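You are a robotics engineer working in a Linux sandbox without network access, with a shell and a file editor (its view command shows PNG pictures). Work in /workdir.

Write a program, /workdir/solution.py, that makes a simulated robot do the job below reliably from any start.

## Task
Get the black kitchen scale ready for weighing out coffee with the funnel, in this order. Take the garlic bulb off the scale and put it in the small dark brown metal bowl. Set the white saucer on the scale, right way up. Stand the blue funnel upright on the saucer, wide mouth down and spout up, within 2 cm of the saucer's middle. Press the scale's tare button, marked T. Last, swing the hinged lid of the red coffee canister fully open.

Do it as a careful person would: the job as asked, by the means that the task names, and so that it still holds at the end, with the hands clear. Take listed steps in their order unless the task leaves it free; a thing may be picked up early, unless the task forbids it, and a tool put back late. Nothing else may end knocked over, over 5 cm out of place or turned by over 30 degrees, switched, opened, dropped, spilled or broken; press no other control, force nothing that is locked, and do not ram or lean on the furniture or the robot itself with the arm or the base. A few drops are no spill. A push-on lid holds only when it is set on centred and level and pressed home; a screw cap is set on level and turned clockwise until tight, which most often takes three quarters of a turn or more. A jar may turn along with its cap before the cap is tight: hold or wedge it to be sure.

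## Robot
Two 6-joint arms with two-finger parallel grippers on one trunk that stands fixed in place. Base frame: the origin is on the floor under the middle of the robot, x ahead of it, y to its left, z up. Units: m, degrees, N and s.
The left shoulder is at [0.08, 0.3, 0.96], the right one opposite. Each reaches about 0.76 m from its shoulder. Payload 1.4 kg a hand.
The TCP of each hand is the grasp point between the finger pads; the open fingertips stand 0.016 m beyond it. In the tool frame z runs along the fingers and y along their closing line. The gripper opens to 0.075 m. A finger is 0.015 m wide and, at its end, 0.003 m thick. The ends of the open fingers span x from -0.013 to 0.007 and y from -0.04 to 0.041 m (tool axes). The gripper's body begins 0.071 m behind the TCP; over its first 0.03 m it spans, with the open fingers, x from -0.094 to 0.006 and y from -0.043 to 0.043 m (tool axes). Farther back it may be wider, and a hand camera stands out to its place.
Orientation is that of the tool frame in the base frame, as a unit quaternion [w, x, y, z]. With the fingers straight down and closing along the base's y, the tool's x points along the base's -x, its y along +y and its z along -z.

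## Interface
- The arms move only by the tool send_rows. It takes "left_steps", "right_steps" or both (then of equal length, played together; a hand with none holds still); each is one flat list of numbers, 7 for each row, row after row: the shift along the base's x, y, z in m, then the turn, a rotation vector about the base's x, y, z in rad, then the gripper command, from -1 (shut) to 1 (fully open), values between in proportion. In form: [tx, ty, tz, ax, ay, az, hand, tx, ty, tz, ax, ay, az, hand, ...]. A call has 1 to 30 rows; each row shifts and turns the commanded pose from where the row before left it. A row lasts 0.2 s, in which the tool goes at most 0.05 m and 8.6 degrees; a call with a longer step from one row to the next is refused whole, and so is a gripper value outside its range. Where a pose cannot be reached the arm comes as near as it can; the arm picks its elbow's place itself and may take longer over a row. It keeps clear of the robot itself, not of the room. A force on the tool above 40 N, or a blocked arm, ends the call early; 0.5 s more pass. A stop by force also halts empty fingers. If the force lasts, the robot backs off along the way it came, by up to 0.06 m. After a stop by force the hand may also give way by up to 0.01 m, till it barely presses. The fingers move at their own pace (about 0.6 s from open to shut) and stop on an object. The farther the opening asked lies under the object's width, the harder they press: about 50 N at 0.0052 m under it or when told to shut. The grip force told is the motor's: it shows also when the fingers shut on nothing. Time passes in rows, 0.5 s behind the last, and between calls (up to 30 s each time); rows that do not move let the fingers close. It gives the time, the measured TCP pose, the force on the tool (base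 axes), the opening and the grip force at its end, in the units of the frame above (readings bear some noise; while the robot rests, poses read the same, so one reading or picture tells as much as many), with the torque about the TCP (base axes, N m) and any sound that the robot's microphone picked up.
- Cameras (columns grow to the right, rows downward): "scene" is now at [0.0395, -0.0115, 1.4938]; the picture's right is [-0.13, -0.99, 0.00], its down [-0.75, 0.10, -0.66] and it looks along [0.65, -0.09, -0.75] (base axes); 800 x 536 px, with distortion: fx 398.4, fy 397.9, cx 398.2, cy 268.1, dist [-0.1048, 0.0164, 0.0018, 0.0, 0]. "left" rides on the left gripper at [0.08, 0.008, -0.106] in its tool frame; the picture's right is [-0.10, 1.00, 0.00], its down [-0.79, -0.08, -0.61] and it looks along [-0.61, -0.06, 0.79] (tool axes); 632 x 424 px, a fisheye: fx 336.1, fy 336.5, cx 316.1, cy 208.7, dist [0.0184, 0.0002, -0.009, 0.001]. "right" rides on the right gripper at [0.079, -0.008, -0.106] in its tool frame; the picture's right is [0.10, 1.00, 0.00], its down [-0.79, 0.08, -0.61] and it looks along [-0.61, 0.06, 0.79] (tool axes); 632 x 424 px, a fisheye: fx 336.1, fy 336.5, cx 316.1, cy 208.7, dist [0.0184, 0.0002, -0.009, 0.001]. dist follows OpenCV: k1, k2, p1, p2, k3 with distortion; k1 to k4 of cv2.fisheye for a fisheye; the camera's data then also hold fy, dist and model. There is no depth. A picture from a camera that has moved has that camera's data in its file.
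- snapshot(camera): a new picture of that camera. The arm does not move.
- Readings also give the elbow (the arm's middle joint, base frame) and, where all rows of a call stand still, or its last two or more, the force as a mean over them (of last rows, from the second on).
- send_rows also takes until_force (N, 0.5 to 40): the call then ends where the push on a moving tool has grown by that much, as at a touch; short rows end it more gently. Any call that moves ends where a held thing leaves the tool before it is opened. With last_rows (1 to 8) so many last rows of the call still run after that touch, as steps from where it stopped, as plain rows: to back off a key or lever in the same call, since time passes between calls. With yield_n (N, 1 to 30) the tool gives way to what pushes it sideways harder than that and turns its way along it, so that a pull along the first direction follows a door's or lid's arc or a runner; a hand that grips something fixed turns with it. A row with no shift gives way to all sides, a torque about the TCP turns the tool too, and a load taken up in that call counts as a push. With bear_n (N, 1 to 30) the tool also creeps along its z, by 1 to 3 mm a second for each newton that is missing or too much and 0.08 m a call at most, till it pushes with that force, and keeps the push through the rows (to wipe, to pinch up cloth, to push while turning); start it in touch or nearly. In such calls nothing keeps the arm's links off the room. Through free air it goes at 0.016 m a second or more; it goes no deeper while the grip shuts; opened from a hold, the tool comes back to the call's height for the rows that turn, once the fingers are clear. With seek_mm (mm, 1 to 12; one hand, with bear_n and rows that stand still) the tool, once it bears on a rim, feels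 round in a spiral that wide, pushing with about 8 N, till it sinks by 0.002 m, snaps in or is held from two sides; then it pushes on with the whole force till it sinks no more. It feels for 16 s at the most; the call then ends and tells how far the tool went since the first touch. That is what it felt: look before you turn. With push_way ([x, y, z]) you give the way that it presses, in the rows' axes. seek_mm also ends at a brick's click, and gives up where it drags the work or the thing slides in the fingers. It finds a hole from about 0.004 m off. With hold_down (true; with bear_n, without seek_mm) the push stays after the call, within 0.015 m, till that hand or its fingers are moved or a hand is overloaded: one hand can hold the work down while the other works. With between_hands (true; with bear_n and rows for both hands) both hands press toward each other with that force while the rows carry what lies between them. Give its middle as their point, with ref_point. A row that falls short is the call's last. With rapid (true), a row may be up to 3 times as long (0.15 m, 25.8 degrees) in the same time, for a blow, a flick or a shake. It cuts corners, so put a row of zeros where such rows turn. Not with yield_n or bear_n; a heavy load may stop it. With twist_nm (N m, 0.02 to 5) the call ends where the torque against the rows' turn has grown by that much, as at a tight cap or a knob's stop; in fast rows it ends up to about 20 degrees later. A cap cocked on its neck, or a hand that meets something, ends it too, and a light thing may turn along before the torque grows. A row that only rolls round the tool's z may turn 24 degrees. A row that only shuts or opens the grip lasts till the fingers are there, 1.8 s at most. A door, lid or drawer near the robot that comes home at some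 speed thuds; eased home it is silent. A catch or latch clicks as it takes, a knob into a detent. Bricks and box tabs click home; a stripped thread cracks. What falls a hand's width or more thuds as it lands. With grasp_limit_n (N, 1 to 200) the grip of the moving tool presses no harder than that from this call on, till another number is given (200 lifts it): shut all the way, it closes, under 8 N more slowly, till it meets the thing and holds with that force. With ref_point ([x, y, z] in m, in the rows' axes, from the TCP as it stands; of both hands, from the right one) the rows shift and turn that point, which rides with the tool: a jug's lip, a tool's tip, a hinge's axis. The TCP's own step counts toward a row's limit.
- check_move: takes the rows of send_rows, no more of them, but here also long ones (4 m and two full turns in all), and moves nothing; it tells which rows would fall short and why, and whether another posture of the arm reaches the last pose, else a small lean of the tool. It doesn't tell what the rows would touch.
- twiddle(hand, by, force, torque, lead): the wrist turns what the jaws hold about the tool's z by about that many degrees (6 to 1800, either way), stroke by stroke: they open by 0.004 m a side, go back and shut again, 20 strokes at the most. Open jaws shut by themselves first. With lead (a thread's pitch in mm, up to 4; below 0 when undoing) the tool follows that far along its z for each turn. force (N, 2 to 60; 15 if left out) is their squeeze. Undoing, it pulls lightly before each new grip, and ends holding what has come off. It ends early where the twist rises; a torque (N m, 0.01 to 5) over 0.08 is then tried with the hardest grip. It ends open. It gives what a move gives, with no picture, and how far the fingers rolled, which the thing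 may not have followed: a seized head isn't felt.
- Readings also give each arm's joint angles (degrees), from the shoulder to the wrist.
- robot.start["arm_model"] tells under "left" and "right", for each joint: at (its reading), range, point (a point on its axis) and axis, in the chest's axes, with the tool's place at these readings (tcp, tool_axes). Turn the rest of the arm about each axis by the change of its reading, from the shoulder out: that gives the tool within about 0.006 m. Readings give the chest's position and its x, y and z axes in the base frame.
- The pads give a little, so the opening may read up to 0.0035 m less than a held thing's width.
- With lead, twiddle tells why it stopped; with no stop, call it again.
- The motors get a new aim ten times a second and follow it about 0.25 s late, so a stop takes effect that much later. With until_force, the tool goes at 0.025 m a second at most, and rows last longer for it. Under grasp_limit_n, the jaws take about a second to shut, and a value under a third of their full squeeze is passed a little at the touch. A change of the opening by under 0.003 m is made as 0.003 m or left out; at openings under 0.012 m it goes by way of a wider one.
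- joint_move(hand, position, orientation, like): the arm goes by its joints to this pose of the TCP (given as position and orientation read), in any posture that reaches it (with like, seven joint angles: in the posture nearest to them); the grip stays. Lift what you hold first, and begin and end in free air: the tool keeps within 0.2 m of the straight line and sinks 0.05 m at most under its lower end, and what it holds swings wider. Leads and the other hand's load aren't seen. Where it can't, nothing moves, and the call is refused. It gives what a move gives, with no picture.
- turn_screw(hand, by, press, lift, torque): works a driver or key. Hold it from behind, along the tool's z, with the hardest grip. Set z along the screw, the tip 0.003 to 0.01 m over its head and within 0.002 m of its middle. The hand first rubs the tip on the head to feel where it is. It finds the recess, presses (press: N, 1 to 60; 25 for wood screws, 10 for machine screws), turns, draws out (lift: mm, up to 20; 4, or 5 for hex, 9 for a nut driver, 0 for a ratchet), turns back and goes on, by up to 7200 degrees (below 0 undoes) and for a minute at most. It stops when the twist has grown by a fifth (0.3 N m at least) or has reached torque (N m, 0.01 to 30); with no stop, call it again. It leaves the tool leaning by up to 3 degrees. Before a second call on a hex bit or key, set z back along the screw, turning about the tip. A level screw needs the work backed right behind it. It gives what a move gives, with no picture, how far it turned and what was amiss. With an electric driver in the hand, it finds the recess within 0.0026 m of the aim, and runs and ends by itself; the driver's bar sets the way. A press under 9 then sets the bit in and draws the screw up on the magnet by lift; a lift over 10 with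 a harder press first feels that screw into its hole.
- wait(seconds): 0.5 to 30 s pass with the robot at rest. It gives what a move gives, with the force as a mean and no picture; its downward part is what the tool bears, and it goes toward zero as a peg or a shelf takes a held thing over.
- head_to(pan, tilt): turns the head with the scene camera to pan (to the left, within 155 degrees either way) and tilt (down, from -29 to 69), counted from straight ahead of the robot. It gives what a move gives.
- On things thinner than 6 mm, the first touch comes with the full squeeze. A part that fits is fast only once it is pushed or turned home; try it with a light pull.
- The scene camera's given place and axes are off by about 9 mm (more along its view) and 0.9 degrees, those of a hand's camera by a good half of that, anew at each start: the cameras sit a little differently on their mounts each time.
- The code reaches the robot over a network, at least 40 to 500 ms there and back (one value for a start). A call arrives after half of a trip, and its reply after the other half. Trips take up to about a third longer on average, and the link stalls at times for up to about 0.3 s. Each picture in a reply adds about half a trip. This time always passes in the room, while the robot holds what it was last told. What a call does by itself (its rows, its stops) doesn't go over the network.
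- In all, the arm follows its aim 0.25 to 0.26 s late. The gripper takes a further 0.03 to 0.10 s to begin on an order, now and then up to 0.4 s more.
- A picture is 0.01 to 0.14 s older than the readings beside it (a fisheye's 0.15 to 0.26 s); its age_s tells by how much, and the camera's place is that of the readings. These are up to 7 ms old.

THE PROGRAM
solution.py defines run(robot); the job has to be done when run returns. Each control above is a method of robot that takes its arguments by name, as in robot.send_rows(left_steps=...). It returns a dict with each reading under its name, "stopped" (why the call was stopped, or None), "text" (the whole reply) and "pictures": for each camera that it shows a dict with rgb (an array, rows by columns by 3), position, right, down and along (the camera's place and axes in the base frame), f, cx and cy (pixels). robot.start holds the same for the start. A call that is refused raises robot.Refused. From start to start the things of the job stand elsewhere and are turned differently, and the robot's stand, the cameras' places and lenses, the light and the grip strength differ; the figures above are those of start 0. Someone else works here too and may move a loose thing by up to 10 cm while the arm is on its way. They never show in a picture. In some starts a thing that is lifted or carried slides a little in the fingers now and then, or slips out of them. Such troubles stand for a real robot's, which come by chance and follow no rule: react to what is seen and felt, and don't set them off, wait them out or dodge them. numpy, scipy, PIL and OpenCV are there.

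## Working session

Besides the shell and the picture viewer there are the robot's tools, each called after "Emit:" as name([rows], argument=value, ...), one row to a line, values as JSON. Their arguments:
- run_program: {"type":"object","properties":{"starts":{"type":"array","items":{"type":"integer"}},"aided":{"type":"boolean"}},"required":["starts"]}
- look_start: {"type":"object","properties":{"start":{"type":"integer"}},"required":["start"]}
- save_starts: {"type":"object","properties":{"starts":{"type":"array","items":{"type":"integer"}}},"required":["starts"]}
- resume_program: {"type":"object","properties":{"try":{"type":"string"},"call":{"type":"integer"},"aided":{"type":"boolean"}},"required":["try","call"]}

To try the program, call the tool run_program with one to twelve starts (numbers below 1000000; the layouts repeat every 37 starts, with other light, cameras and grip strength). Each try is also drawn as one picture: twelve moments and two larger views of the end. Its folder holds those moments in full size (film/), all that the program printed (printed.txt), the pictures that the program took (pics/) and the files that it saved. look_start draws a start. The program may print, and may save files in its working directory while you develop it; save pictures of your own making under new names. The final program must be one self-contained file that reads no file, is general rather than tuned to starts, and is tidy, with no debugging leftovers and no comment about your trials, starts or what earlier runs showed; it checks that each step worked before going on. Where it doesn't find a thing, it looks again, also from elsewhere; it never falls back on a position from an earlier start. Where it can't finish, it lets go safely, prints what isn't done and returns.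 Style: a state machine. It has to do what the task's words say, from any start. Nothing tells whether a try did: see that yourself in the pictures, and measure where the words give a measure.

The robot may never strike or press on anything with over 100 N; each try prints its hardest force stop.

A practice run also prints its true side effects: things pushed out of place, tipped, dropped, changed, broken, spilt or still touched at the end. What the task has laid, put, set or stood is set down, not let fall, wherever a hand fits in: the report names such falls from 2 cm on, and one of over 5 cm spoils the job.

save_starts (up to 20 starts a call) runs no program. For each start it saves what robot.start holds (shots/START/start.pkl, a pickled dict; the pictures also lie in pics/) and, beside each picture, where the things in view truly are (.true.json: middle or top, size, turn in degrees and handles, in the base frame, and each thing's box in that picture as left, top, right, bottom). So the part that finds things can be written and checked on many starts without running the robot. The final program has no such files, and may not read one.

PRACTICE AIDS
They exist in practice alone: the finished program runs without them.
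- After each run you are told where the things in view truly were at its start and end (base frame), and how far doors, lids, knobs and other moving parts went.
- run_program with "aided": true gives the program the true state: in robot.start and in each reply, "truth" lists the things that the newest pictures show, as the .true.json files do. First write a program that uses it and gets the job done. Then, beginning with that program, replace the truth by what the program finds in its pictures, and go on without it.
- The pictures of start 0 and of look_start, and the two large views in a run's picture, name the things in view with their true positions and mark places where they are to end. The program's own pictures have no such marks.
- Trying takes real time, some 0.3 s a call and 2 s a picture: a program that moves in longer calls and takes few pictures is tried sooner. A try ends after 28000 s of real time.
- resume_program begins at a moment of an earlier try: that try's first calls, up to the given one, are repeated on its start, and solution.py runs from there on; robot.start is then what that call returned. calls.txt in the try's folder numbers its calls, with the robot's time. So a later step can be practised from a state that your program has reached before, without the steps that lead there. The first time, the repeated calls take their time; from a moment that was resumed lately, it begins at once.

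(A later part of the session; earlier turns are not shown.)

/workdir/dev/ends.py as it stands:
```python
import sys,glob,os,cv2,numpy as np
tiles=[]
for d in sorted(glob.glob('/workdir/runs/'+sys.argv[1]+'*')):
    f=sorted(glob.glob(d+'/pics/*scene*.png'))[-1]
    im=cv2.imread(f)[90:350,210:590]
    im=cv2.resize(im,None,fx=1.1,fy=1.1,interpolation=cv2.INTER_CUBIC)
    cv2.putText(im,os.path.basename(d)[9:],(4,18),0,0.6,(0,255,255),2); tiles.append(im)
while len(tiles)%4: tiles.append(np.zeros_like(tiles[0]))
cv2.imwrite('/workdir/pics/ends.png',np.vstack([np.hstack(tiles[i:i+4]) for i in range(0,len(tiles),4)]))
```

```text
truly, parts that move: kitchen scale tare button slides from 0 (shut) to 2 (open) mm: -0 at the start, -0 to 2 on the way, -0 at the end; coffee canister lid turns from 0 (shut) to 105 (open) degrees: -0 at the start, -0 to 105 on the way, 105 at the end; front right gas knob turns from 0 (shut) to 180 (open) degrees: 0 at the start, 0 to 0 on the way, 0 at the end; back right gas knob turns from 0 (shut) to 180 (open) degrees: 0 at the start, 0 to 0 on the way, 0 at the end; back middle gas knob turns from 0 (shut) to 180 (open) degrees: 0 at the start, 0 to 0 on the way, 0 at the end; utensil unit top drawer slides from 0 (shut) to 430 (open) mm: 0 at the start, 0 to 0 on the way, 0 at the end; oven function knob turns from 0 (shut) to 120 (open) degrees: 0 at the start, 0 to 0 on the way, 0 at the end; kettle whistle turns from 0 (shut) to 70 (open) degrees: -0 at the start, -0 to -0 on the way, -0 at the end
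The scale is ready and the canister is open.

start 2043: the program ran to its end; ended at 453 s after 313 calls; force stops 0; side effects: none; picture: runs/047_start2043/film.png
truly, at the start (base frame, m): garlic middle [0.521, 0.062, 0.936], turned -27.0 degrees; copper bowl middle [0.413, -0.215, 0.93], turned 155.0 degrees; saucer middle [0.382, 0.211, 0.911], turned -15.0 degrees; kitchen scale pan top [0.498, 0.0, 0.918], turned -90.0 degrees; funnel middle [0.569, -0.214, 0.962], turned -90.0 degrees; kitchen scale tare button middle [0.394, -0.055, 0.919], slid to -0.0 (shut 0.0, open 0.002); coffee canister lid middle [0.558, 0.2, 0.989], turned to -0.0 degrees (shut 0.0, open 105.0); matches box middle [0.58, -0.34, 0.915], turned -90.0 degrees; wooden spoon middle [0.747, -0.198, 1.05], turned -162.0 degrees; strainer middle [0.5, -0.423, 1.291], turned -90.0 degrees; coffee canister middle [0.56, 0.2, 0.942], turned -90.0 degrees; front right gas knob middle [0.46, 0.55, 0.919], turned to 0.0 degrees (shut 0.0, open 180.0); kitchen scale middle [0.48, 0.0, 0.909], turned -90.0 degrees; spoon crock middle [0.795, -0.2, 0.975], turned -90.0 degrees; utensil unit top drawer middle [0.544, -0.215, 0.719], slid to 0.0 (shut 0.0, open 0.43); tea strainer middle [0.67, -0.434, 1.279], turned -90.0 degrees
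truly, at the end (base frame, m): garlic middle [0.418, -0.216, 0.924], turned -50.0 degrees; copper bowl middle [0.413, -0.215, 0.93], turned 155.0 degrees; saucer middle [0.499, -0.001, 0.929], turned -30.0 degrees; funnel middle [0.504, -0.012, 1.0], turned -67.0 degrees; kitchen scale tare button middle [0.394, -0.055, 0.919], slid to -0.0 (shut 0.0, open 0.002); coffee canister lid middle [0.615, 0.193, 1.03], turned to 105.0 degrees (shut 0.0, open 105.0); silicone pot grip middle [0.25, -0.542, 1.051], turned -90.0 degrees; silicone pot grip middle [0.25, -0.626, 1.051], turned -90.0 degrees; coffee canister middle [0.561, 0.198, 0.942], turned -95.0 degrees; front right gas knob middle [0.46, 0.55, 0.919], turned to 0.0 degrees (shut 0.0, open 180.0); strainer middle [0.5, -0.423, 1.291], turned -90.0 degrees; matches box middle [0.58, -0.34, 0.915], turned -90.0 degrees; kitchen scale middle [0.48, 0.0, 0.909], turned -90.0 degrees; back right gas knob middle [0.46, 0.612, 0.919], turned to 0.0 degrees (shut 0.0, open 180.0); printed tea towel middle [0.25, -0.732, 0.968], its own corners [[0.24, -0.674, 0.824], [0.245, -0.783, 0.823], [0.253, -0.786, 0.862], [0.259, -0.675, 0.859]], 6% lying open
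truly, parts that move: kitchen scale tare button slides from 0 (shut) to 2 (open) mm: -0 at the start, -0 to 2 on the way, -0 at the end; coffee canister lid turns from 0 (shut) to 105 (open) degrees: -0 at the start, -0 to 105 on the way, 105 at the end; front right gas knob turns from 0 (shut) to 180 (open) degrees: 0 at the start, 0 to 0 on the way, 0 at the end; utensil unit top drawer slides from 0 (shut) to 430 (open) mm: 0 at the start, 0 to 0 on the way, 0 at the end; back right gas knob turns from 0 (shut) to 180 (open) degrees: 0 at the start, 0 to 0 on the way, 0 at the end; oven function knob turns from 0 (shut) to 120 (open) degrees: 0 at the start, 0 to 0 on the way, 0 at the end; kettle whistle turns from 0 (shut) to 70 (open) degrees: -0 at the start, -0 to -0 on the way, -0 at the end
The scale is ready and the canister is open.

start 2044: the program ran to its end; ended at 489 s after 368 calls; force stops 0; side effects: none; picture: runs/047_start2044/film.png
truly, at the start (base frame, m): garlic middle [0.573, 0.042, 0.936], turned 177.0 degrees; copper bowl middle [0.496, -0.303, 0.93], turned -137.0 degrees; saucer middle [0.464, 0.183, 0.911], turned 12.0 degrees; kitchen scale pan top [0.598, 0.0, 0.918], turned -90.0 degrees; funnel middle [0.643, -0.171, 0.962], turned -90.0 degrees; kitchen scale tare button middle [0.494, -0.055, 0.919], slid to -0.0 (shut 0.0, open 0.002); coffee canister lid middle [0.658, 0.2, 0.989], turned to -0.0 degrees (shut 0.0, open 105.0); silicone pot grip middle [0.35, -0.542, 1.051], turned -90.0 degrees; front right gas knob middle [0.56, 0.55, 0.919], turned to 0.0 degrees (shut 0.0, open 180.0); coffee canister middle [0.66, 0.2, 0.942], turned -90.0 degrees; silicone pot grip middle [0.35, -0.626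, 1.051], turned -90.0 degrees; matches box middle [0.68, -0.34, 0.915], turned -90.0 degrees; utensil unit top drawer middle [0.644, -0.215, 0.719], slid to 0.0 (shut 0.0, open 0.43); back right gas knob middle [0.56, 0.613, 0.919], turned to 0.0 degrees (shut 0.0, open 180.0); kitchen scale middle [0.58, 0.0, 0.909], turned -90.0 degrees; printed tea towel middle [0.35, -0.732, 0.968], its own corners [[0.34, -0.674, 0.824], [0.345, -0.783, 0.823], [0.353, -0.786, 0.862], [0.359, -0.675, 0.859]], 6% lying open
truly, at the end (base frame, m): garlic middle [0.489, -0.3, 0.924], turned 150.0 degrees; copper bowl middle [0.496, -0.303, 0.93], turned -137.0 degrees; saucer middle [0.596, 0.001, 0.929], turned 0.0 degrees; funnel middle [0.599, -0.009, 1.0], turned -75.0 degrees; kitchen scale tare button middle [0.494, -0.055, 0.919], slid to -0.0 (shut 0.0, open 0.002); coffee canister lid middle [0.711, 0.195, 1.03], turned to 105.0 degrees (shut 0.0, open 105.0); silicone pot grip middle [0.35, -0.542, 1.051], turned -90.0 degrees; oven function knob middle [0.391, -0.577, 1.18], turned to 0.0 degrees (shut 0.0, open 120.0); silicone pot grip middle [0.35, -0.626, 1.051], turned -90.0 degrees; front right gas knob middle [0.56, 0.55, 0.919], turned to 0.0 degrees (shut 0.0, open 180.0); strainer middle [0.6, -0.423, 1.291], turned -90.0 degrees; coffee canister middle [0.657, 0.201, 0.942], turned -96.0 degrees
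truly, parts that move: kitchen scale tare button slides from 0 (shut) to 2 (open) mm: -0 at the start, -0 to 2 on the way, -0 at the end; coffee canister lid turns from 0 (shut) to 105 (open) degrees: -0 at the start, -0 to 105 on the way, 105 at the end; front right gas knob turns from 0 (shut) to 180 (open) degrees: 0 at the start, 0 to 0 on the way, 0 at the end; utensil unit top drawer slides from 0 (shut) to 430 (open) mm: 0 at the start, 0 to 0 on the way, 0 at the end; back right gas knob turns from 0 (shut) to 180 (open) degrees: 0 at the start, 0 to 0 on the way, 0 at the end; oven function knob turns from 0 (shut) to 120 (open) degrees: 0 at the start, 0 to 0 on the way, 0 at the end; kettle whistle turns from 0 (shut) to 70 (open) degrees: -0 at the start, -0 to -0 on the way, -0 at the end
Setback: the garlic is harder to reach than it seemed.
Setback: the right arm was stopped: stopped in row 5 (right hand): the held thing left the tool; the commanded pose is now the measured one.
The scale is ready and the canister is open.

start 2045: the program ran to its end; ended at 469 s after 366 calls; force stops 0; side effects: none; picture: runs/047_start2045/film.png
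truly, at the start (base frame, m): garlic middle [0.524, 0.084, 0.936], turned 107.0 degrees; copper bowl middle [0.46, -0.117, 0.93], turned 57.0 degrees; saucer middle [0.498, 0.293, 0.911], turned -179.0 degrees; kitchen scale pan top [0.598, 0.05, 0.918], turned -90.0 degrees; funnel middle [0.67, -0.167, 0.962], turned -90.0 degrees; kitchen scale tare button middle [0.494, -0.005, 0.919], slid to -0.0 (shut 0.0, open 0.002); coffee canister lid middle [0.658, 0.25, 0.989], turned to -0.0 degrees (shut 0.0, open 105.0); silicone pot grip middle [0.35, -0.492, 1.051], turned -90.0 degrees; silicone pot grip middle [0.35, -0.575, 1.051], turned -90.0 degrees; coffee canister middle [0.66, 0.25, 0.942], turned -90.0 degrees; kitchen scale middle [0.58, 0.05, 0.909], turned -90.0 degrees; matches box middle [0.68, -0.29, 0.915], turned -90.0 degrees; oven function knob middle [0.391, -0.527, 1.18], turned to 0.0 degrees (shut 0.0, open 120.0); printed tea towel middle [0.35, -0.682, 0.968], its own corners [[0.34, -0.624, 0.824], [0.345, -0.733, 0.823], [0.353, -0.736, 0.862], [0.359, -0.625, 0.859]], 6% lying open; front right gas knob middle [0.56, 0.6, 0.919], turned to 0.0 degrees (shut 0.0, open 180.0); utensil unit top drawer middle [0.644, -0.165, 0.719], slid to 0.0 (shut 0.0, open 0.43)
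truly, at the end (base frame, m): garlic middle [0.457, -0.114, 0.924], turned 87.0 degrees; copper bowl middle [0.46, -0.117, 0.93], turned 57.0 degrees; saucer middle [0.598, 0.046, 0.929], turned 170.0 degrees; funnel middle [0.603, 0.035, 1.0], turned -71.0 degrees; kitchen scale tare button middle [0.494, -0.005, 0.919], slid to -0.0 (shut 0.0, open 0.002); coffee canister lid middle [0.716, 0.242, 1.03], turned to 105.0 degrees (shut 0.0, open 105.0); silicone pot grip middle [0.35, -0.492, 1.051], turned -90.0 degrees; silicone pot grip middle [0.35, -0.575, 1.051], turned -90.0 degrees; oven function knob middle [0.391, -0.527, 1.18], turned to 0.0 degrees (shut 0.0, open 120.0); printed tea towel middle [0.35, -0.682, 0.968], its own corners [[0.34, -0.624, 0.824], [0.345, -0.733, 0.823], [0.353, -0.736, 0.862], [0.359, -0.625, 0.859]], 6% lying open; strainer middle [0.6, -0.373, 1.291], turned -90.0 degrees; kitchen scale middle [0.58, 0.05, 0.909], turned -90.0 degrees; coffee canister middle [0.662, 0.246, 0.942], turned -94.0 degrees
truly, parts that move: kitchen scale tare button slides from 0 (shut) to 2 (open) mm: -0 at the start, -0 to 2 on the way, -0 at the end; coffee canister lid turns from 0 (shut) to 105 (open) degrees: -0 at the start, -0 to 105 on the way, 105 at the end; oven function knob turns from 0 (shut) to 120 (open) degrees: 0 at the start, 0 to 0 on the way, 0 at the end; front right gas knob turns from 0 (shut) to 180 (open) degrees: 0 at the start, 0 to 0 on the way, 0 at the end; utensil unit top drawer slides from 0 (shut) to 430 (open) mm: 0 at the start, 0 to 0 on the way, 0 at the end; oven door turns from 0 (shut) to 88 (open) degrees: -0 at the start, -0 to -0 on the way, -0 at the end; utensil unit second drawer slides from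 0 (shut) to 430 (open) mm: 0 at the start, 0 to 0 on the way, 0 at the end; back right gas knob turns from 0 (shut) to 180 (open) degrees: 0 at the start, 0 to 0 on the way, 0 at the end
Setback: the saucer is not where it was.
The scale is ready and the canister is open.

start 2061: the program ran to its end; ended at 584 s after 339 calls; force stops 0; side effects: none; picture: runs/047_start2061/film.png
truly, at the start (base frame, m): garlic middle [0.657, -0.016, 0.936], turned 102.0 degrees; copper bowl middle [0.493, -0.327, 0.93], turned 59.0 degrees; saucer middle [0.47, 0.255, 0.911], turned -54.0 degrees; kitchen scale pan top [0.598, 0.0, 0.918], turned -90.0 degrees; funnel middle [0.662, -0.173, 0.962], turned -90.0 degrees; kitchen scale tare button middle [0.494, -0.055, 0.919], slid to -0.0 (shut 0.0, open 0.002); coffee canister lid middle [0.658, 0.2, 0.989], turned to -0.0 degrees (shut 0.0, open 105.0); silicone pot grip middle [0.35, -0.542, 1.051], turned -90.0 degrees; front right gas knob middle [0.56, 0.55, 0.919], turned to 0.0 degrees (shut 0.0, open 180.0); coffee canister middle [0.66, 0.2, 0.942], turned -90.0 degrees; silicone pot grip middle [0.35, -0.626, 1.051], turned -90.0 degrees; matches box middle [0.68, -0.34, 0.915], turned -90.0 degrees; utensil unit top drawer middle [0.644, -0.215, 0.719], slid to 0.0 (shut 0.0, open 0.43); back right gas knob middle [0.56, 0.613, 0.919], turned to 0.0 degrees (shut 0.0, open 180.0); kitchen scale middle [0.58, 0.0, 0.909], turned -90.0 degrees; oven function knob middle [0.391, -0.577, 1.18], turned to 0.0 degrees (shut 0.0, open 120.0)
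truly, at the end (base frame, m): garlic middle [0.492, -0.323, 0.924], turned 42.0 degrees; copper bowl middle [0.493, -0.327, 0.93], turned 59.0 degrees; saucer middle [0.598, -0.003, 0.929], turned -74.0 degrees; kitchen scale pan top [0.598, 0.0, 0.918], turned -90.0 degrees; funnel middle [0.601, -0.011, 1.001], turned -75.0 degrees; kitchen scale tare button middle [0.494, -0.055, 0.919], slid to -0.0 (shut 0.0, open 0.002); coffee canister lid middle [0.715, 0.193, 1.03], turned to 105.0 degrees (shut 0.0, open 105.0); silicone pot grip middle [0.35, -0.542, 1.051], turned -90.0 degrees; silicone pot grip middle [0.35, -0.626, 1.051], turned -90.0 degrees; oven function knob middle [0.391, -0.577, 1.18], turned to 0.0 degrees (shut 0.0, open 120.0); front right gas knob middle [0.56, 0.55, 0.919], turned to 0.0 degrees (shut 0.0, open 180.0); strainer middle [0.6, -0.423, 1.291], turned -90.0 degrees
truly, parts that move: kitchen scale tare button slides from 0 (shut) to 2 (open) mm: -0 at the start, -0 to 2 on the way, -0 at the end; coffee canister lid turns from 0 (shut) to 105 (open) degrees: -0 at the start, -0 to 105 on the way, 105 at the end; front right gas knob turns from 0 (shut) to 180 (open) degrees: 0 at the start, 0 to 0 on the way, 0 at the end; utensil unit top drawer slides from 0 (shut) to 430 (open) mm: 0 at the start, 0 to 0 on the way, 0 at the end; back right gas knob turns from 0 (shut) to 180 (open) degrees: 0 at the start, 0 to 0 on the way, 0 at the end; oven function knob turns from 0 (shut) to 120 (open) degrees: 0 at the start, 0 to 0 on the way, 0 at the end; back middle gas knob turns from 0 (shut) to 180 (open) degrees: 0 at the start, 0 to 0 on the way, 0 at the end; kettle whistle turns from 0 (shut) to 70 (open) degrees: -0 at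 the start, -0 to -0 on the way, -0 at the end
The scale is ready and the canister is open.

start 2063: the program ran to its end; ended at 479 s after 380 calls; force stops 0; side effects: none; picture: runs/047_start2063/film.png
truly, at the start (base frame, m): garlic middle [0.663, -0.084, 0.936], turned -150.0 degrees; copper bowl middle [0.446, -0.247, 0.93], turned -90.0 degrees; saucer middle [0.476, 0.131, 0.911], turned 102.0 degrees; kitchen scale pan top [0.598, -0.05, 0.918], turned -90.0 degrees; funnel middle [0.578, -0.231, 0.962], turned -90.0 degrees; kitchen scale tare button middle [0.494, -0.105, 0.919], slid to -0.0 (shut 0.0, open 0.002); coffee canister lid middle [0.658, 0.15, 0.989], turned to -0.0 degrees (shut 0.0, open 105.0); front right gas knob middle [0.56, 0.5, 0.919], turned to 0.0 degrees (shut 0.0, open 180.0); kitchen scale middle [0.58, -0.05, 0.909], turned -90.0 degrees; back right gas knob middle [0.56, 0.563, 0.919], turned to 0.0 degrees (shut 0.0, open 180.0); utensil unit top drawer middle [0.644, -0.265, 0.719], slid to 0.0 (shut 0.0, open 0.43); coffee canister middle [0.66, 0.15, 0.942], turned -90.0 degrees; silicone pot grip middle [0.35, -0.592, 1.051], turned -90.0 degrees; matches box middle [0.68, -0.39, 0.915], turned -90.0 degrees; back middle gas knob middle [0.56, 0.625, 0.919], turned to 0.0 degrees (shut 0.0, open 180.0)
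truly, at the end (base frame, m): garlic middle [0.445, -0.249, 0.923], turned 161.0 degrees; copper bowl middle [0.447, -0.247, 0.93], turned -90.0 degrees; saucer middle [0.598, -0.052, 0.929], turned 90.0 degrees; funnel middle [0.601, -0.06, 1.001], turned -75.0 degrees; kitchen scale tare button middle [0.494, -0.105, 0.919], slid to -0.0 (shut 0.0, open 0.002); coffee canister lid middle [0.714, 0.144, 1.03], turned to 105.0 degrees (shut 0.0, open 105.0); silicone pot grip middle [0.35, -0.592, 1.051], turned -90.0 degrees; oven function knob middle [0.391, -0.628, 1.18], turned to 0.0 degrees (shut 0.0, open 120.0); silicone pot grip middle [0.35, -0.676, 1.051], turned -90.0 degrees; front right gas knob middle [0.56, 0.5, 0.919], turned to 0.0 degrees (shut 0.0, open 180.0); back right gas knob middle [0.56, 0.563, 0.919], turned to 0.0 degrees (shut 0.0, open 180.0)
truly, parts that move: kitchen scale tare button slides from 0 (shut) to 2 (open) mm: -0 at the start, -0 to 2 on the way, -0 at the end; coffee canister lid turns from 0 (shut) to 105 (open) degrees: -0 at the start, -0 to 105 on the way, 105 at the end; front right gas knob turns from 0 (shut) to 180 (open) degrees: 0 at the start, 0 to 0 on the way, 0 at the end; back right gas knob turns from 0 (shut) to 180 (open) degrees: 0 at the start, 0 to 0 on the way, 0 at the end; utensil unit top drawer slides from 0 (shut) to 430 (open) mm: 0 at the start, 0 to 0 on the way, 0 at the end; back middle gas knob turns from 0 (shut) to 180 (open) degrees: 0 at the start, 0 to 0 on the way, 0 at the end; oven function knob turns from 0 (shut) to 120 (open) degrees: 0 at the start, 0 to 0 on the way, 0 at the end; utensil unit second drawer slides from 0 (shut) to 430 (open) mm: 0 at the start, 0 to 0 on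 the way, 0 at the end
Setback: the garlic is not where it was.
Setback: the right arm was stopped: stopped in row 3 (right hand): the held thing left the tool; the commanded pose is now the measured one.
The scale is ready and the canister is open.
```

```bash
cd /workdir; python3 - <<'E'
import cv2,glob,os,numpy as np
tiles=[]
for d in sorted(glob.glob('runs/047*')):
    f=sorted(glob.glob(d+'/pics/*scene*.png'))[-1]
    im=cv2.imread(f)[90:380,210:630]
    cv2.putText(im,os.path.basename(d)[9:],(4,18),0,0.6,(0,255,255),2); tiles.append(im)
cv2.imwrite('pics/ends.png',np.vstack([np.hstack(tiles[i:i+4]) for i in range(0,12,4)]))
E
sed -i 's/\[90:350,210:590\]/[90:380,210:630]/; s/fx=1.1,fy=1.1/fx=1,fy=1/' dev/ends.py; sed -n 1,45p runs/047_start2044/calls.txt | tr '\n' ';' | sed 's/ s / /g'
```

```text
1 2.4 send_rows;2 4.8 send_rows;3 6.0 head_to;4 7.1 wait;5 7.2 snapshot;6 11.5 snapshot;7 17.4 send_rows;8 18.5 wait;9 18.6 snapshot;10 20.6 send_rows;11 21.7 wait;12 21.8 snapshot;13 23.6 send_rows;14 24.8 wait;15 24.9 snapshot;16 25.4 snapshot;17 27.5 send_rows;18 28.6 wait;19 28.8 snapshot;20 29.3 snapshot;21 31.5 wait;22 33.9 send_rows;23 38.0 send_rows;24 39.1 head_to;25 40.2 wait;26 40.3 snapshot;27 41.1 snapshot;28 45.7 send_rows;29 46.8 wait;30 46.9 snapshot;31 48.7 send_rows;32 49.8 wait;33 49.9 snapshot;34 51.8 send_rows;35 52.9 wait;36 53.0 snapshot;37 53.5 snapshot;38 55.3 send_rows;39 56.3 send_rows;40 57.5 send_rows;41 58.5 send_rows;42 59.6 wait;43 59.7 snapshot;44 60.2 snapshot;45 61.8 send_rows;
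```

View /workdir/pics/ends.png

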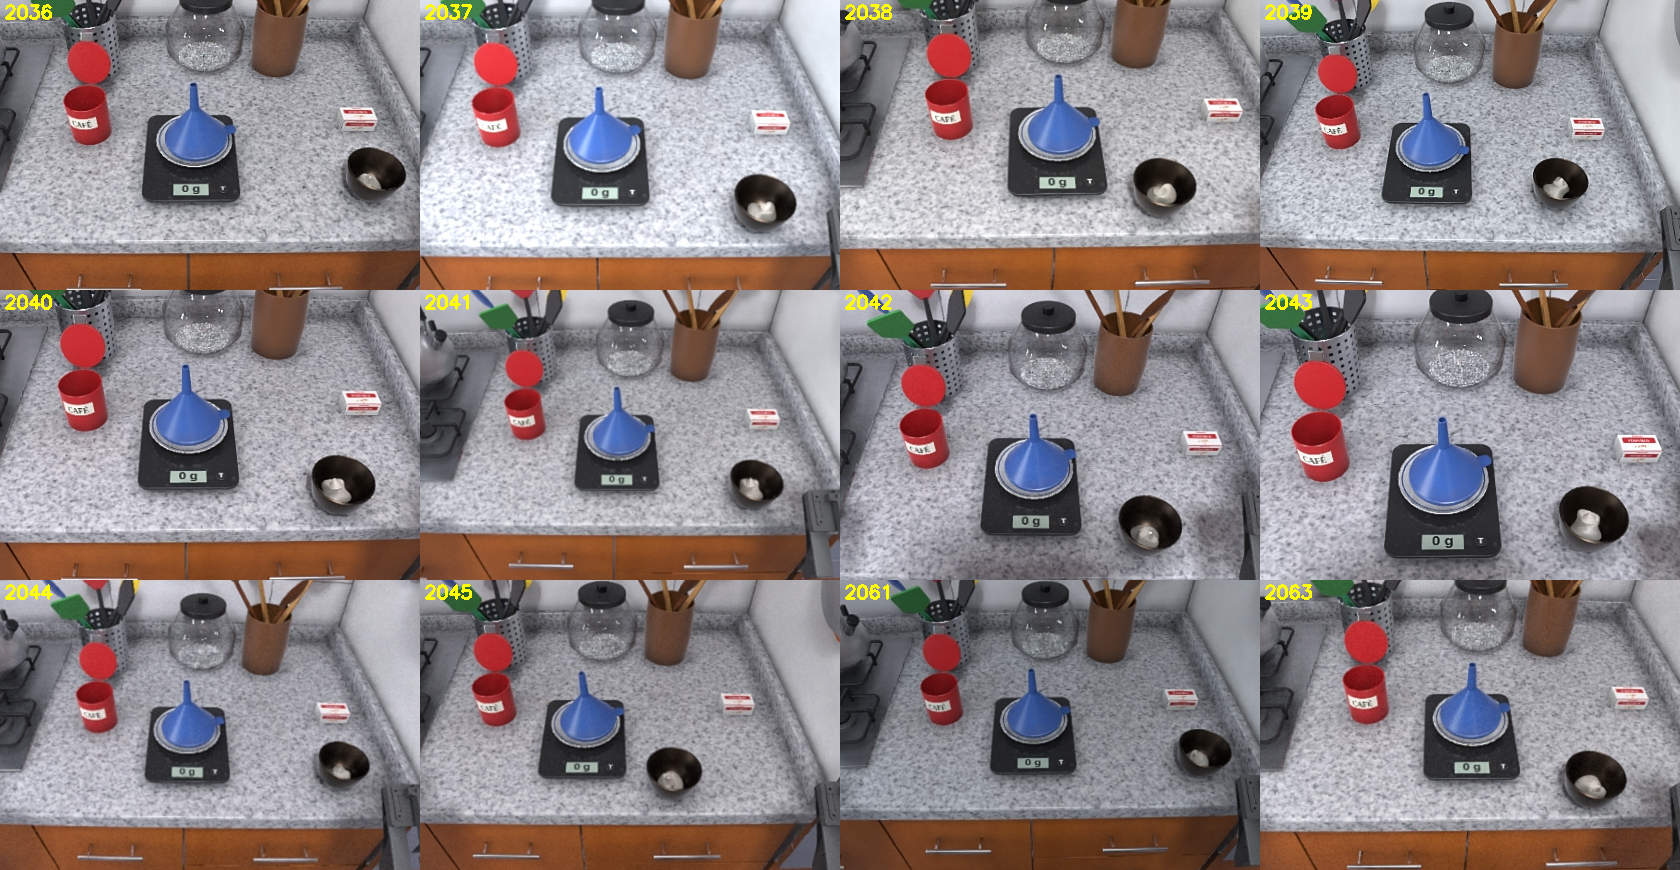

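Emit:
run_program(starts=[2046,2047,2048,2049,2050,2051,2052,2053,2054,2055,2056,2057])

```text
start 2046: the program ran to its end; ended at 417 s after 320 calls; force stops 0; side effects: none; picture: runs/048_start2046/film.png
truly, at the start (base frame, m): garlic middle [0.591, -0.011, 0.936], turned -119.0 degrees; copper bowl middle [0.486, -0.272, 0.93], turned 157.0 degrees; saucer middle [0.48, 0.256, 0.911], turned -146.0 degrees; kitchen scale pan top [0.598, 0.0, 0.918], turned -90.0 degrees; funnel middle [0.658, -0.195, 0.962], turned -90.0 degrees; kitchen scale tare button middle [0.494, -0.055, 0.919], slid to -0.0 (shut 0.0, open 0.002); coffee canister lid middle [0.658, 0.2, 0.989], turned to -0.0 degrees (shut 0.0, open 105.0); front right gas knob middle [0.56, 0.55, 0.919], turned to 0.0 degrees (shut 0.0, open 180.0); coffee canister middle [0.66, 0.2, 0.942], turned -90.0 degrees; matches box middle [0.68, -0.34, 0.915], turned -90.0 degrees; utensil unit top drawer middle [0.644, -0.215, 0.719], slid to 0.0 (shut 0.0, open 0.43); back right gas knob middle [0.56, 0.613, 0.919], turned to 0.0 degrees (shut 0.0, open 180.0); kitchen scale middle [0.58, 0.0, 0.909], turned -90.0 degrees; printed tea towel middle [0.35, -0.732, 0.968], its own corners [[0.34, -0.674, 0.824], [0.345, -0.783, 0.823], [0.353, -0.786, 0.862], [0.359, -0.675, 0.859]], 6% lying open
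truly, at the end (base frame, m): garlic middle [0.483, -0.273, 0.924], turned -146.0 degrees; copper bowl middle [0.486, -0.272, 0.93], turned 157.0 degrees; saucer middle [0.598, -0.004, 0.929], turned -164.0 degrees; funnel middle [0.6, -0.013, 1.001], turned -73.0 degrees; kitchen scale tare button middle [0.494, -0.055, 0.919], slid to -0.0 (shut 0.0, open 0.002); coffee canister lid middle [0.715, 0.194, 1.03], turned to 105.0 degrees (shut 0.0, open 105.0); silicone pot grip middle [0.35, -0.542, 1.051], turned -90.0 degrees; oven function knob middle [0.391, -0.577, 1.18], turned to 0.0 degrees (shut 0.0, open 120.0); silicone pot grip middle [0.35, -0.626, 1.051], turned -90.0 degrees; front right gas knob middle [0.56, 0.55, 0.919], turned to 0.0 degrees (shut 0.0, open 180.0); strainer middle [0.6, -0.423, 1.291], turned -90.0 degrees; coffee canister middle [0.661, 0.198, 0.942], turned -94.0 degrees
truly, parts that move: kitchen scale tare button slides from 0 (shut) to 2 (open) mm: -0 at the start, -0 to 2 on the way, -0 at the end; coffee canister lid turns from 0 (shut) to 105 (open) degrees: -0 at the start, -0 to 105 on the way, 105 at the end; front right gas knob turns from 0 (shut) to 180 (open) degrees: 0 at the start, 0 to 0 on the way, 0 at the end; utensil unit top drawer slides from 0 (shut) to 430 (open) mm: 0 at the start, 0 to 0 on the way, 0 at the end; back right gas knob turns from 0 (shut) to 180 (open) degrees: 0 at the start, 0 to 0 on the way, 0 at the end; oven function knob turns from 0 (shut) to 120 (open) degrees: 0 at the start, 0 to 0 on the way, 0 at the end; utensil unit second drawer slides from 0 (shut) to 430 (open) mm: 0 at the start, 0 to 0 on the way, 0 at the end; back middle gas knob turns from 0 (shut) to 180 (open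) degrees: 0 at the start, 0 to 0 on the way, 0 at the end
The scale is ready and the canister is open.

start 2047: the program ran to its end; ended at 513 s after 362 calls; force stops 0; side effects: none; picture: runs/048_start2047/film.png
truly, at the start (base frame, m): garlic middle [0.607, -0.035, 0.936], turned 151.0 degrees; copper bowl middle [0.534, -0.271, 0.93], turned -89.0 degrees; saucer middle [0.531, 0.236, 0.911], turned -61.0 degrees; kitchen scale pan top [0.648, 0.0, 0.918], turned -90.0 degrees; funnel middle [0.715, -0.206, 0.962], turned -90.0 degrees; kitchen scale tare button middle [0.544, -0.055, 0.919], slid to -0.0 (shut 0.0, open 0.002); coffee canister lid middle [0.708, 0.2, 0.989], turned to -0.0 degrees (shut 0.0, open 105.0); silicone pot grip middle [0.4, -0.542, 1.051], turned -90.0 degrees; front right gas knob middle [0.61, 0.55, 0.919], turned to 0.0 degrees (shut 0.0, open 180.0); coffee canister middle [0.71, 0.2, 0.942], turned -90.0 degrees; back right gas knob middle [0.61, 0.613, 0.919], turned to 0.0 degrees (shut 0.0, open 180.0); kitchen scale middle [0.63, 0.0, 0.909], turned -90.0 degrees; silicone pot grip middle [0.4, -0.626, 1.051], turned -90.0 degrees; oven function knob middle [0.441, -0.577, 1.18], turned to 0.0 degrees (shut 0.0, open 120.0); matches box middle [0.73, -0.34, 0.915], turned -90.0 degrees; utensil unit top drawer middle [0.694, -0.215, 0.719], slid to 0.0 (shut 0.0, open 0.43)
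truly, at the end (base frame, m): garlic middle [0.526, -0.266, 0.924], turned 139.0 degrees; copper bowl middle [0.534, -0.272, 0.93], turned -89.0 degrees; saucer middle [0.648, -0.004, 0.929], turned -70.0 degrees; funnel middle [0.653, -0.012, 1.001], turned -63.0 degrees; kitchen scale tare button middle [0.544, -0.055, 0.919], slid to -0.0 (shut 0.0, open 0.002); coffee canister lid middle [0.762, 0.194, 1.03], turned to 105.0 degrees (shut 0.0, open 105.0); silicone pot grip middle [0.4, -0.542, 1.051], turned -90.0 degrees; silicone pot grip middle [0.4, -0.626, 1.051], turned -90.0 degrees; oven function knob middle [0.441, -0.577, 1.18], turned to 0.0 degrees (shut 0.0, open 120.0)
truly, parts that move: kitchen scale tare button slides from 0 (shut) to 2 (open) mm: -0 at the start, -0 to 1.9 on the way, -0 at the end; coffee canister lid turns from 0 (shut) to 105 (open) degrees: -0 at the start, -0 to 105 on the way, 105 at the end; front right gas knob turns from 0 (shut) to 180 (open) degrees: 0 at the start, 0 to 0 on the way, 0 at the end; back right gas knob turns from 0 (shut) to 180 (open) degrees: 0 at the start, 0 to 0 on the way, 0 at the end; oven function knob turns from 0 (shut) to 120 (open) degrees: 0 at the start, 0 to 0 on the way, 0 at the end; utensil unit top drawer slides from 0 (shut) to 430 (open) mm: 0 at the start, 0 to 0 on the way, 0 at the end; kettle whistle turns from 0 (shut) to 70 (open) degrees: -0 at the start, -0 to -0 on the way, -0 at the end
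Setback: the saucer is not where it was.
The scale is ready and the canister is open.

start 2048: the program ran to its end; ended at 470 s after 336 calls; force stops 0; side effects: none; picture: runs/048_start2048/film.png
truly, at the start (base frame, m): garlic middle [0.522, 0.024, 0.936], turned 86.0 degrees; copper bowl middle [0.451, -0.257, 0.93], turned 90.0 degrees; saucer middle [0.526, 0.24, 0.911], turned 81.0 degrees; kitchen scale pan top [0.598, 0.0, 0.918], turned -90.0 degrees; funnel middle [0.626, -0.225, 0.962], turned -90.0 degrees; kitchen scale tare button middle [0.494, -0.055, 0.919], slid to -0.0 (shut 0.0, open 0.002); coffee canister lid middle [0.658, 0.2, 0.989], turned to -0.0 degrees (shut 0.0, open 105.0); front right gas knob middle [0.56, 0.55, 0.919], turned to 0.0 degrees (shut 0.0, open 180.0); coffee canister middle [0.66, 0.2, 0.942], turned -90.0 degrees; matches box middle [0.68, -0.34, 0.915], turned -90.0 degrees; utensil unit top drawer middle [0.644, -0.215, 0.719], slid to 0.0 (shut 0.0, open 0.43); back right gas knob middle [0.56, 0.613, 0.919], turned to 0.0 degrees (shut 0.0, open 180.0); kitchen scale middle [0.58, 0.0, 0.909], turned -90.0 degrees
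truly, at the end (base frame, m): garlic middle [0.452, -0.252, 0.924], turned 47.0 degrees; copper bowl middle [0.451, -0.257, 0.93], turned 90.0 degrees; saucer middle [0.597, -0.004, 0.929], turned 71.0 degrees; funnel middle [0.597, -0.014, 1.001], turned -89.0 degrees; kitchen scale tare button middle [0.494, -0.055, 0.919], slid to -0.0 (shut 0.0, open 0.002); coffee canister lid middle [0.713, 0.195, 1.03], turned to 105.0 degrees (shut 0.0, open 105.0); silicone pot grip middle [0.35, -0.542, 1.051], turned -90.0 degrees; oven function knob middle [0.391, -0.577, 1.18], turned to 0.0 degrees (shut 0.0, open 120.0); silicone pot grip middle [0.35, -0.626, 1.051], turned -90.0 degrees; front right gas knob middle [0.56, 0.55, 0.919], turned to 0.0 degrees (shut 0.0, open 180.0); strainer middle [0.6, -0.423, 1.291], turned -90.0 degrees; coffee canister middle [0.658, 0.199, 0.942], turned -94.0 degrees; printed tea towel middle [0.35, -0.732, 0.968], its own corners [[0.34, -0.674, 0.824], [0.345, -0.783, 0.823], [0.353, -0.786, 0.862], [0.359, -0.675, 0.859]], 6% lying open
truly, parts that move: kitchen scale tare button slides from 0 (shut) to 2 (open) mm: -0 at the start, -0 to 2 on the way, -0 at the end; coffee canister lid turns from 0 (shut) to 105 (open) degrees: -0 at the start, -0 to 105 on the way, 105 at the end; front right gas knob turns from 0 (shut) to 180 (open) degrees: 0 at the start, 0 to 0 on the way, 0 at the end; utensil unit top drawer slides from 0 (shut) to 430 (open) mm: 0 at the start, 0 to 0 on the way, 0 at the end; back right gas knob turns from 0 (shut) to 180 (open) degrees: 0 at the start, 0 to 0 on the way, 0 at the end; oven function knob turns from 0 (shut) to 120 (open) degrees: 0 at the start, 0 to 0 on the way, 0 at the end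; utensil unit second drawer slides from 0 (shut) to 430 (open) mm: 0 at the start, 0 to 0 on the way, 0 at the end; back middle gas knob turns from 0 (shut) to 180 (open) degrees: 0 at the start, 0 to 0 on the way, 0 at the end
Setback: the saucer is not where it was.
The scale is ready and the canister is open.

start 2049: the program ran to its end; ended at 464 s after 328 calls; force stops 0; side effects: none; picture: runs/048_start2049/film.png
truly, at the start (base frame, m): garlic middle [0.587, -0.009, 0.936], turned 164.0 degrees; copper bowl middle [0.508, -0.176, 0.93], turned 108.0 degrees; saucer middle [0.501, 0.32, 0.911], turned 92.0 degrees; kitchen scale pan top [0.598, 0.05, 0.918], turned -90.0 degrees; funnel middle [0.647, -0.151, 0.962], turned -90.0 degrees; kitchen scale tare button middle [0.494, -0.005, 0.919], slid to -0.0 (shut 0.0, open 0.002); coffee canister lid middle [0.658, 0.25, 0.989], turned to -0.0 degrees (shut 0.0, open 105.0); silicone pot grip middle [0.35, -0.492, 1.051], turned -90.0 degrees; coffee canister middle [0.66, 0.25, 0.942], turned -90.0 degrees; kitchen scale middle [0.58, 0.05, 0.909], turned -90.0 degrees; matches box middle [0.68, -0.29, 0.915], turned -90.0 degrees; printed tea towel middle [0.35, -0.682, 0.968], its own corners [[0.34, -0.624, 0.824], [0.345, -0.733, 0.823], [0.353, -0.736, 0.862], [0.359, -0.625, 0.859]], 6% lying open; front right gas knob middle [0.56, 0.6, 0.919], turned to 0.0 degrees (shut 0.0, open 180.0); utensil unit top drawer middle [0.644, -0.165, 0.719], slid to 0.0 (shut 0.0, open 0.43); oven door middle [0.408, -0.697, 0.888], turned to -0.0 degrees (shut 0.0, open 88.0); back right gas knob middle [0.56, 0.663, 0.919], turned to 0.0 degrees (shut 0.0, open 180.0)
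truly, at the end (base frame, m): garlic middle [0.503, -0.173, 0.924], turned 157.0 degrees; copper bowl middle [0.508, -0.176, 0.93], turned 108.0 degrees; saucer middle [0.597, 0.045, 0.929], turned 67.0 degrees; kitchen scale pan top [0.598, 0.05, 0.918], turned -90.0 degrees; funnel middle [0.595, 0.037, 1.001], turned -104.0 degrees; kitchen scale tare button middle [0.494, -0.005, 0.919], slid to -0.0 (shut 0.0, open 0.002); coffee canister lid middle [0.716, 0.241, 1.03], turned to 105.0 degrees (shut 0.0, open 105.0); silicone pot grip middle [0.35, -0.492, 1.051], turned -90.0 degrees; silicone pot grip middle [0.35, -0.575, 1.051], turned -90.0 degrees; oven function knob middle [0.391, -0.527, 1.18], turned to 0.0 degrees (shut 0.0, open 120.0); printed tea towel middle [0.35, -0.682, 0.968], its own corners [[0.34, -0.624, 0.824], [0.345, -0.733, 0.823], [0.353, -0.736, 0.862], [0.359, -0.625, 0.859]], 6% lying open; strainer middle [0.6, -0.373, 1.291], turned -90.0 degrees; kitchen scale middle [0.58, 0.05, 0.909], turned -90.0 degrees; coffee canister middle [0.661, 0.248, 0.942], turned -97.0 degrees
truly, parts that move: kitchen scale tare button slides from 0 (shut) to 2 (open) mm: -0 at the start, -0 to 2 on the way, -0 at the end; coffee canister lid turns from 0 (shut) to 105 (open) degrees: -0 at the start, -0 to 105 on the way, 105 at the end; front right gas knob turns from 0 (shut) to 180 (open) degrees: 0 at the start, 0 to 0 on the way, 0 at the end; utensil unit top drawer slides from 0 (shut) to 430 (open) mm: 0 at the start, 0 to 0 on the way, 0 at the end; oven door turns from 0 (shut) to 88 (open) degrees: -0 at the start, -0 to -0 on the way, -0 at the end; back right gas knob turns from 0 (shut) to 180 (open) degrees: 0 at the start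, 0 to 0 on the way, 0 at the end; oven function knob turns from 0 (shut) to 120 (open) degrees: 0 at the start, 0 to 0 on the way, 0 at the end; utensil unit second drawer slides from 0 (shut) to 430 (open) mm: 0 at the start, 0 to 0 on the way, 0 at the end
The scale is ready and the canister is open.

start 2050: the program ran to its end; ended at 435 s after 340 calls; force stops 0; side effects: none; picture: runs/048_start2050/film.png
truly, at the start (base frame, m): garlic middle [0.614, -0.095, 0.936], turned -117.0 degrees; copper bowl middle [0.442, -0.278, 0.93], turned 122.0 degrees; saucer middle [0.434, 0.214, 0.911], turned 163.0 degrees; kitchen scale pan top [0.548, -0.05, 0.918], turned -90.0 degrees; funnel middle [0.625, -0.241, 0.962], turned -90.0 degrees; kitchen scale tare button middle [0.444, -0.105, 0.919], slid to -0.0 (shut 0.0, open 0.002); coffee canister lid middle [0.608, 0.15, 0.989], turned to -0.0 degrees (shut 0.0, open 105.0); front right gas knob middle [0.51, 0.5, 0.919], turned to 0.0 degrees (shut 0.0, open 180.0); back right gas knob middle [0.51, 0.563, 0.919], turned to 0.0 degrees (shut 0.0, open 180.0); matches box middle [0.63, -0.39, 0.915], turned -90.0 degrees; coffee canister middle [0.61, 0.15, 0.942], turned -90.0 degrees; utensil unit top drawer middle [0.594, -0.265, 0.719], slid to 0.0 (shut 0.0, open 0.43); back middle gas knob middle [0.51, 0.625, 0.919], turned to 0.0 degrees (shut 0.0, open 180.0); kitchen scale middle [0.53, -0.05, 0.909], turned -90.0 degrees; oven door middle [0.358, -0.797, 0.888], turned to -0.0 degrees (shut 0.0, open 88.0); back left gas knob middle [0.51, 0.688, 0.919], turned to 0.0 degrees (shut 0.0, open 180.0)
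truly, at the end (base frame, m): garlic middle [0.44, -0.283, 0.924], turned -132.0 degrees; copper bowl middle [0.442, -0.278, 0.93], turned 122.0 degrees; saucer middle [0.548, -0.051, 0.929], turned 146.0 degrees; funnel middle [0.55, -0.06, 1.001], turned -74.0 degrees; kitchen scale tare button middle [0.444, -0.105, 0.919], slid to -0.0 (shut 0.0, open 0.002); coffee canister lid middle [0.666, 0.143, 1.03], turned to 105.0 degrees (shut 0.0, open 105.0); silicone pot grip middle [0.3, -0.592, 1.051], turned -90.0 degrees; front right gas knob middle [0.51, 0.5, 0.919], turned to 0.0 degrees (shut 0.0, open 180.0); oven function knob middle [0.341, -0.628, 1.18], turned to 0.0 degrees (shut 0.0, open 120.0); silicone pot grip middle [0.3, -0.676, 1.051], turned -90.0 degrees; back right gas knob middle [0.51, 0.563, 0.919], turned to 0.0 degrees (shut 0.0, open 180.0); coffee canister middle [0.611, 0.147, 0.942], turned -95.0 degrees; strainer middle [0.55, -0.473, 1.291], turned -90.0 degrees; kitchen scale middle [0.53, -0.05, 0.909], turned -90.0 degrees; matches box middle [0.63, -0.39, 0.915], turned -90.0 degrees; back middle gas knob middle [0.51, 0.625, 0.919], turned to 0.0 degrees (shut 0.0, open 180.0)
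truly, parts that move: kitchen scale tare button slides from 0 (shut) to 2 (open) mm: -0 at the start, -0 to 2 on the way, -0 at the end; coffee canister lid turns from 0 (shut) to 105 (open) degrees: -0 at the start, -0 to 105 on the way, 105 at the end; front right gas knob turns from 0 (shut) to 180 (open) degrees: 0 at the start, 0 to 0 on the way, 0 at the end; back right gas knob turns from 0 (shut) to 180 (open) degrees: 0 at the start, 0 to 0 on the way, 0 at the end; utensil unit top drawer slides from 0 (shut) to 430 (open) mm: 0 at the start, 0 to 0 on the way, 0 at the end; back middle gas knob turns from 0 (shut) to 180 (open) degrees: 0 at the start, 0 to 0 on the way, 0 at the end; oven door turns from 0 (shut) to 88 (open) degrees: -0 at the start, -0 to -0 on the way, -0 at the end; back left gas knob turns from 0 (shut) to 180 (open) degrees: 0 at the start, 0 to 0 on the way, 0 at the end
Setback: the saucer is not where it was.
The scale is ready and the canister is open.

start 2051: the program ran to its end; ended at 414 s after 324 calls; force stops 0; side effects: none; picture: runs/048_start2051/film.png
truly, at the start (base frame, m): garlic middle [0.541, -0.011, 0.936], turned 178.0 degrees; copper bowl middle [0.442, -0.318, 0.93], turned -106.0 degrees; saucer middle [0.436, 0.222, 0.911], turned 22.0 degrees; kitchen scale pan top [0.548, 0.0, 0.918], turned -90.0 degrees; funnel middle [0.532, -0.172, 0.962], turned -90.0 degrees; kitchen scale tare button middle [0.444, -0.055, 0.919], slid to -0.0 (shut 0.0, open 0.002); coffee canister lid middle [0.608, 0.2, 0.989], turned to -0.0 degrees (shut 0.0, open 105.0); front right gas knob middle [0.51, 0.55, 0.919], turned to 0.0 degrees (shut 0.0, open 180.0); coffee canister middle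 [0.61, 0.2, 0.942], turned -90.0 degrees; kitchen scale middle [0.53, 0.0, 0.909], turned -90.0 degrees; utensil unit top drawer middle [0.594, -0.215, 0.719], slid to 0.0 (shut 0.0, open 0.43); matches box middle [0.63, -0.34, 0.915], turned -90.0 degrees; silicone pot grip middle [0.3, -0.542, 1.051], turned -90.0 degrees; back right gas knob middle [0.51, 0.613, 0.919], turned to 0.0 degrees (shut 0.0, open 180.0); back middle gas knob middle [0.51, 0.675, 0.919], turned to 0.0 degrees (shut 0.0, open 180.0)
truly, at the end (base frame, m): garlic middle [0.434, -0.317, 0.924], turned 144.0 degrees; copper bowl middle [0.442, -0.318, 0.93], turned -106.0 degrees; saucer middle [0.547, -0.002, 0.929], turned 5.0 degrees; funnel middle [0.551, -0.011, 1.001], turned -74.0 degrees; kitchen scale tare button middle [0.444, -0.055, 0.919], slid to -0.0 (shut 0.0, open 0.002); coffee canister lid middle [0.667, 0.189, 1.03], turned to 105.0 degrees (shut 0.0, open 105.0); silicone pot grip middle [0.3, -0.542, 1.051], turned -90.0 degrees; oven function knob middle [0.341, -0.577, 1.18], turned to 0.0 degrees (shut 0.0, open 120.0); silicone pot grip middle [0.3, -0.626, 1.051], turned -90.0 degrees; front right gas knob middle [0.51, 0.55, 0.919], turned to 0.0 degrees (shut 0.0, open 180.0); strainer middle [0.55, -0.423, 1.291], turned -90.0 degrees; coffee canister middle [0.612, 0.194, 0.942], turned -95.0 degrees; matches box middle [0.63, -0.34, 0.915], turned -90.0 degrees; kitchen scale middle [0.53, 0.0, 0.909], turned -90.0 degrees; printed tea towel middle [0.3, -0.732, 0.968], its own corners [[0.29, -0.674, 0.824], [0.295, -0.783, 0.823], [0.303, -0.786, 0.862], [0.309, -0.675, 0.859]], 6% lying open; back right gas knob middle [0.51, 0.613, 0.919], turned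 to 0.0 degrees (shut 0.0, open 180.0)
truly, parts that move: kitchen scale tare button slides from 0 (shut) to 2 (open) mm: -0 at the start, -0 to 2 on the way, -0 at the end; coffee canister lid turns from 0 (shut) to 105 (open) degrees: -0 at the start, -0 to 105 on the way, 105 at the end; front right gas knob turns from 0 (shut) to 180 (open) degrees: 0 at the start, 0 to 0 on the way, 0 at the end; utensil unit top drawer slides from 0 (shut) to 430 (open) mm: 0 at the start, 0 to 0 on the way, 0 at the end; back right gas knob turns from 0 (shut) to 180 (open) degrees: 0 at the start, 0 to 0 on the way, 0 at the end; back middle gas knob turns from 0 (shut) to 180 (open) degrees: 0 at the start, 0 to 0 on the way, 0 at the end; oven function knob turns from 0 (shut) to 120 (open) degrees: 0 at the start, 0 to 0 on the way, 0 at the end; kettle whistle turns from 0 (shut) to 70 (open) degrees: -0 at the start, -0 to -0 on the way, -0 at the end
The scale is ready and the canister is open.

start 2052: the program ran to its end; ended at 497 s after 329 calls; force stops 0; side effects: none; picture: runs/048_start2052/film.png
truly, at the start (base frame, m): garlic middle [0.525, -0.064, 0.936], turned -28.0 degrees; copper bowl middle [0.461, -0.299, 0.93], turned -96.0 degrees; saucer middle [0.475, 0.138, 0.911], turned -15.0 degrees; kitchen scale pan top [0.598, -0.05, 0.918], turned -90.0 degrees; funnel middle [0.618, -0.243, 0.962], turned -90.0 degrees; kitchen scale tare button middle [0.494, -0.105, 0.919], slid to -0.0 (shut 0.0, open 0.002); coffee canister lid middle [0.658, 0.15, 0.989], turned to -0.0 degrees (shut 0.0, open 105.0); front right gas knob middle [0.56, 0.5, 0.919], turned to 0.0 degrees (shut 0.0, open 180.0); silicone pot grip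 middle [0.35, -0.592, 1.051], turned -90.0 degrees; back right gas knob middle [0.56, 0.563, 0.919], turned to 0.0 degrees (shut 0.0, open 180.0); kitchen scale middle [0.58, -0.05, 0.909], turned -90.0 degrees; utensil unit top drawer middle [0.644, -0.265, 0.719], slid to 0.0 (shut 0.0, open 0.43); matches box middle [0.68, -0.39, 0.915], turned -90.0 degrees; coffee canister middle [0.66, 0.15, 0.942], turned -90.0 degrees; back middle gas knob middle [0.56, 0.625, 0.919], turned to 0.0 degrees (shut 0.0, open 180.0)
truly, at the end (base frame, m): garlic middle [0.466, -0.304, 0.924], turned -61.0 degrees; copper bowl middle [0.461, -0.299, 0.93], turned -96.0 degrees; saucer middle [0.597, -0.054, 0.929], turned -24.0 degrees; funnel middle [0.601, -0.064, 1.001], turned -74.0 degrees; kitchen scale tare button middle [0.494, -0.105, 0.919], slid to -0.0 (shut 0.0, open 0.002); coffee canister lid middle [0.713, 0.139, 1.03], turned to 105.0 degrees (shut 0.0, open 105.0); silicone pot grip middle [0.35, -0.592, 1.051], turned -90.0 degrees; oven function knob middle [0.391, -0.628, 1.18], turned to 0.0 degrees (shut 0.0, open 120.0); silicone pot grip middle [0.35, -0.676, 1.051], turned -90.0 degrees; front right gas knob middle [0.56, 0.5, 0.919], turned to 0.0 degrees (shut 0.0, open 180.0); back right gas knob middle [0.56, 0.563, 0.919], turned to 0.0 degrees (shut 0.0, open 180.0)
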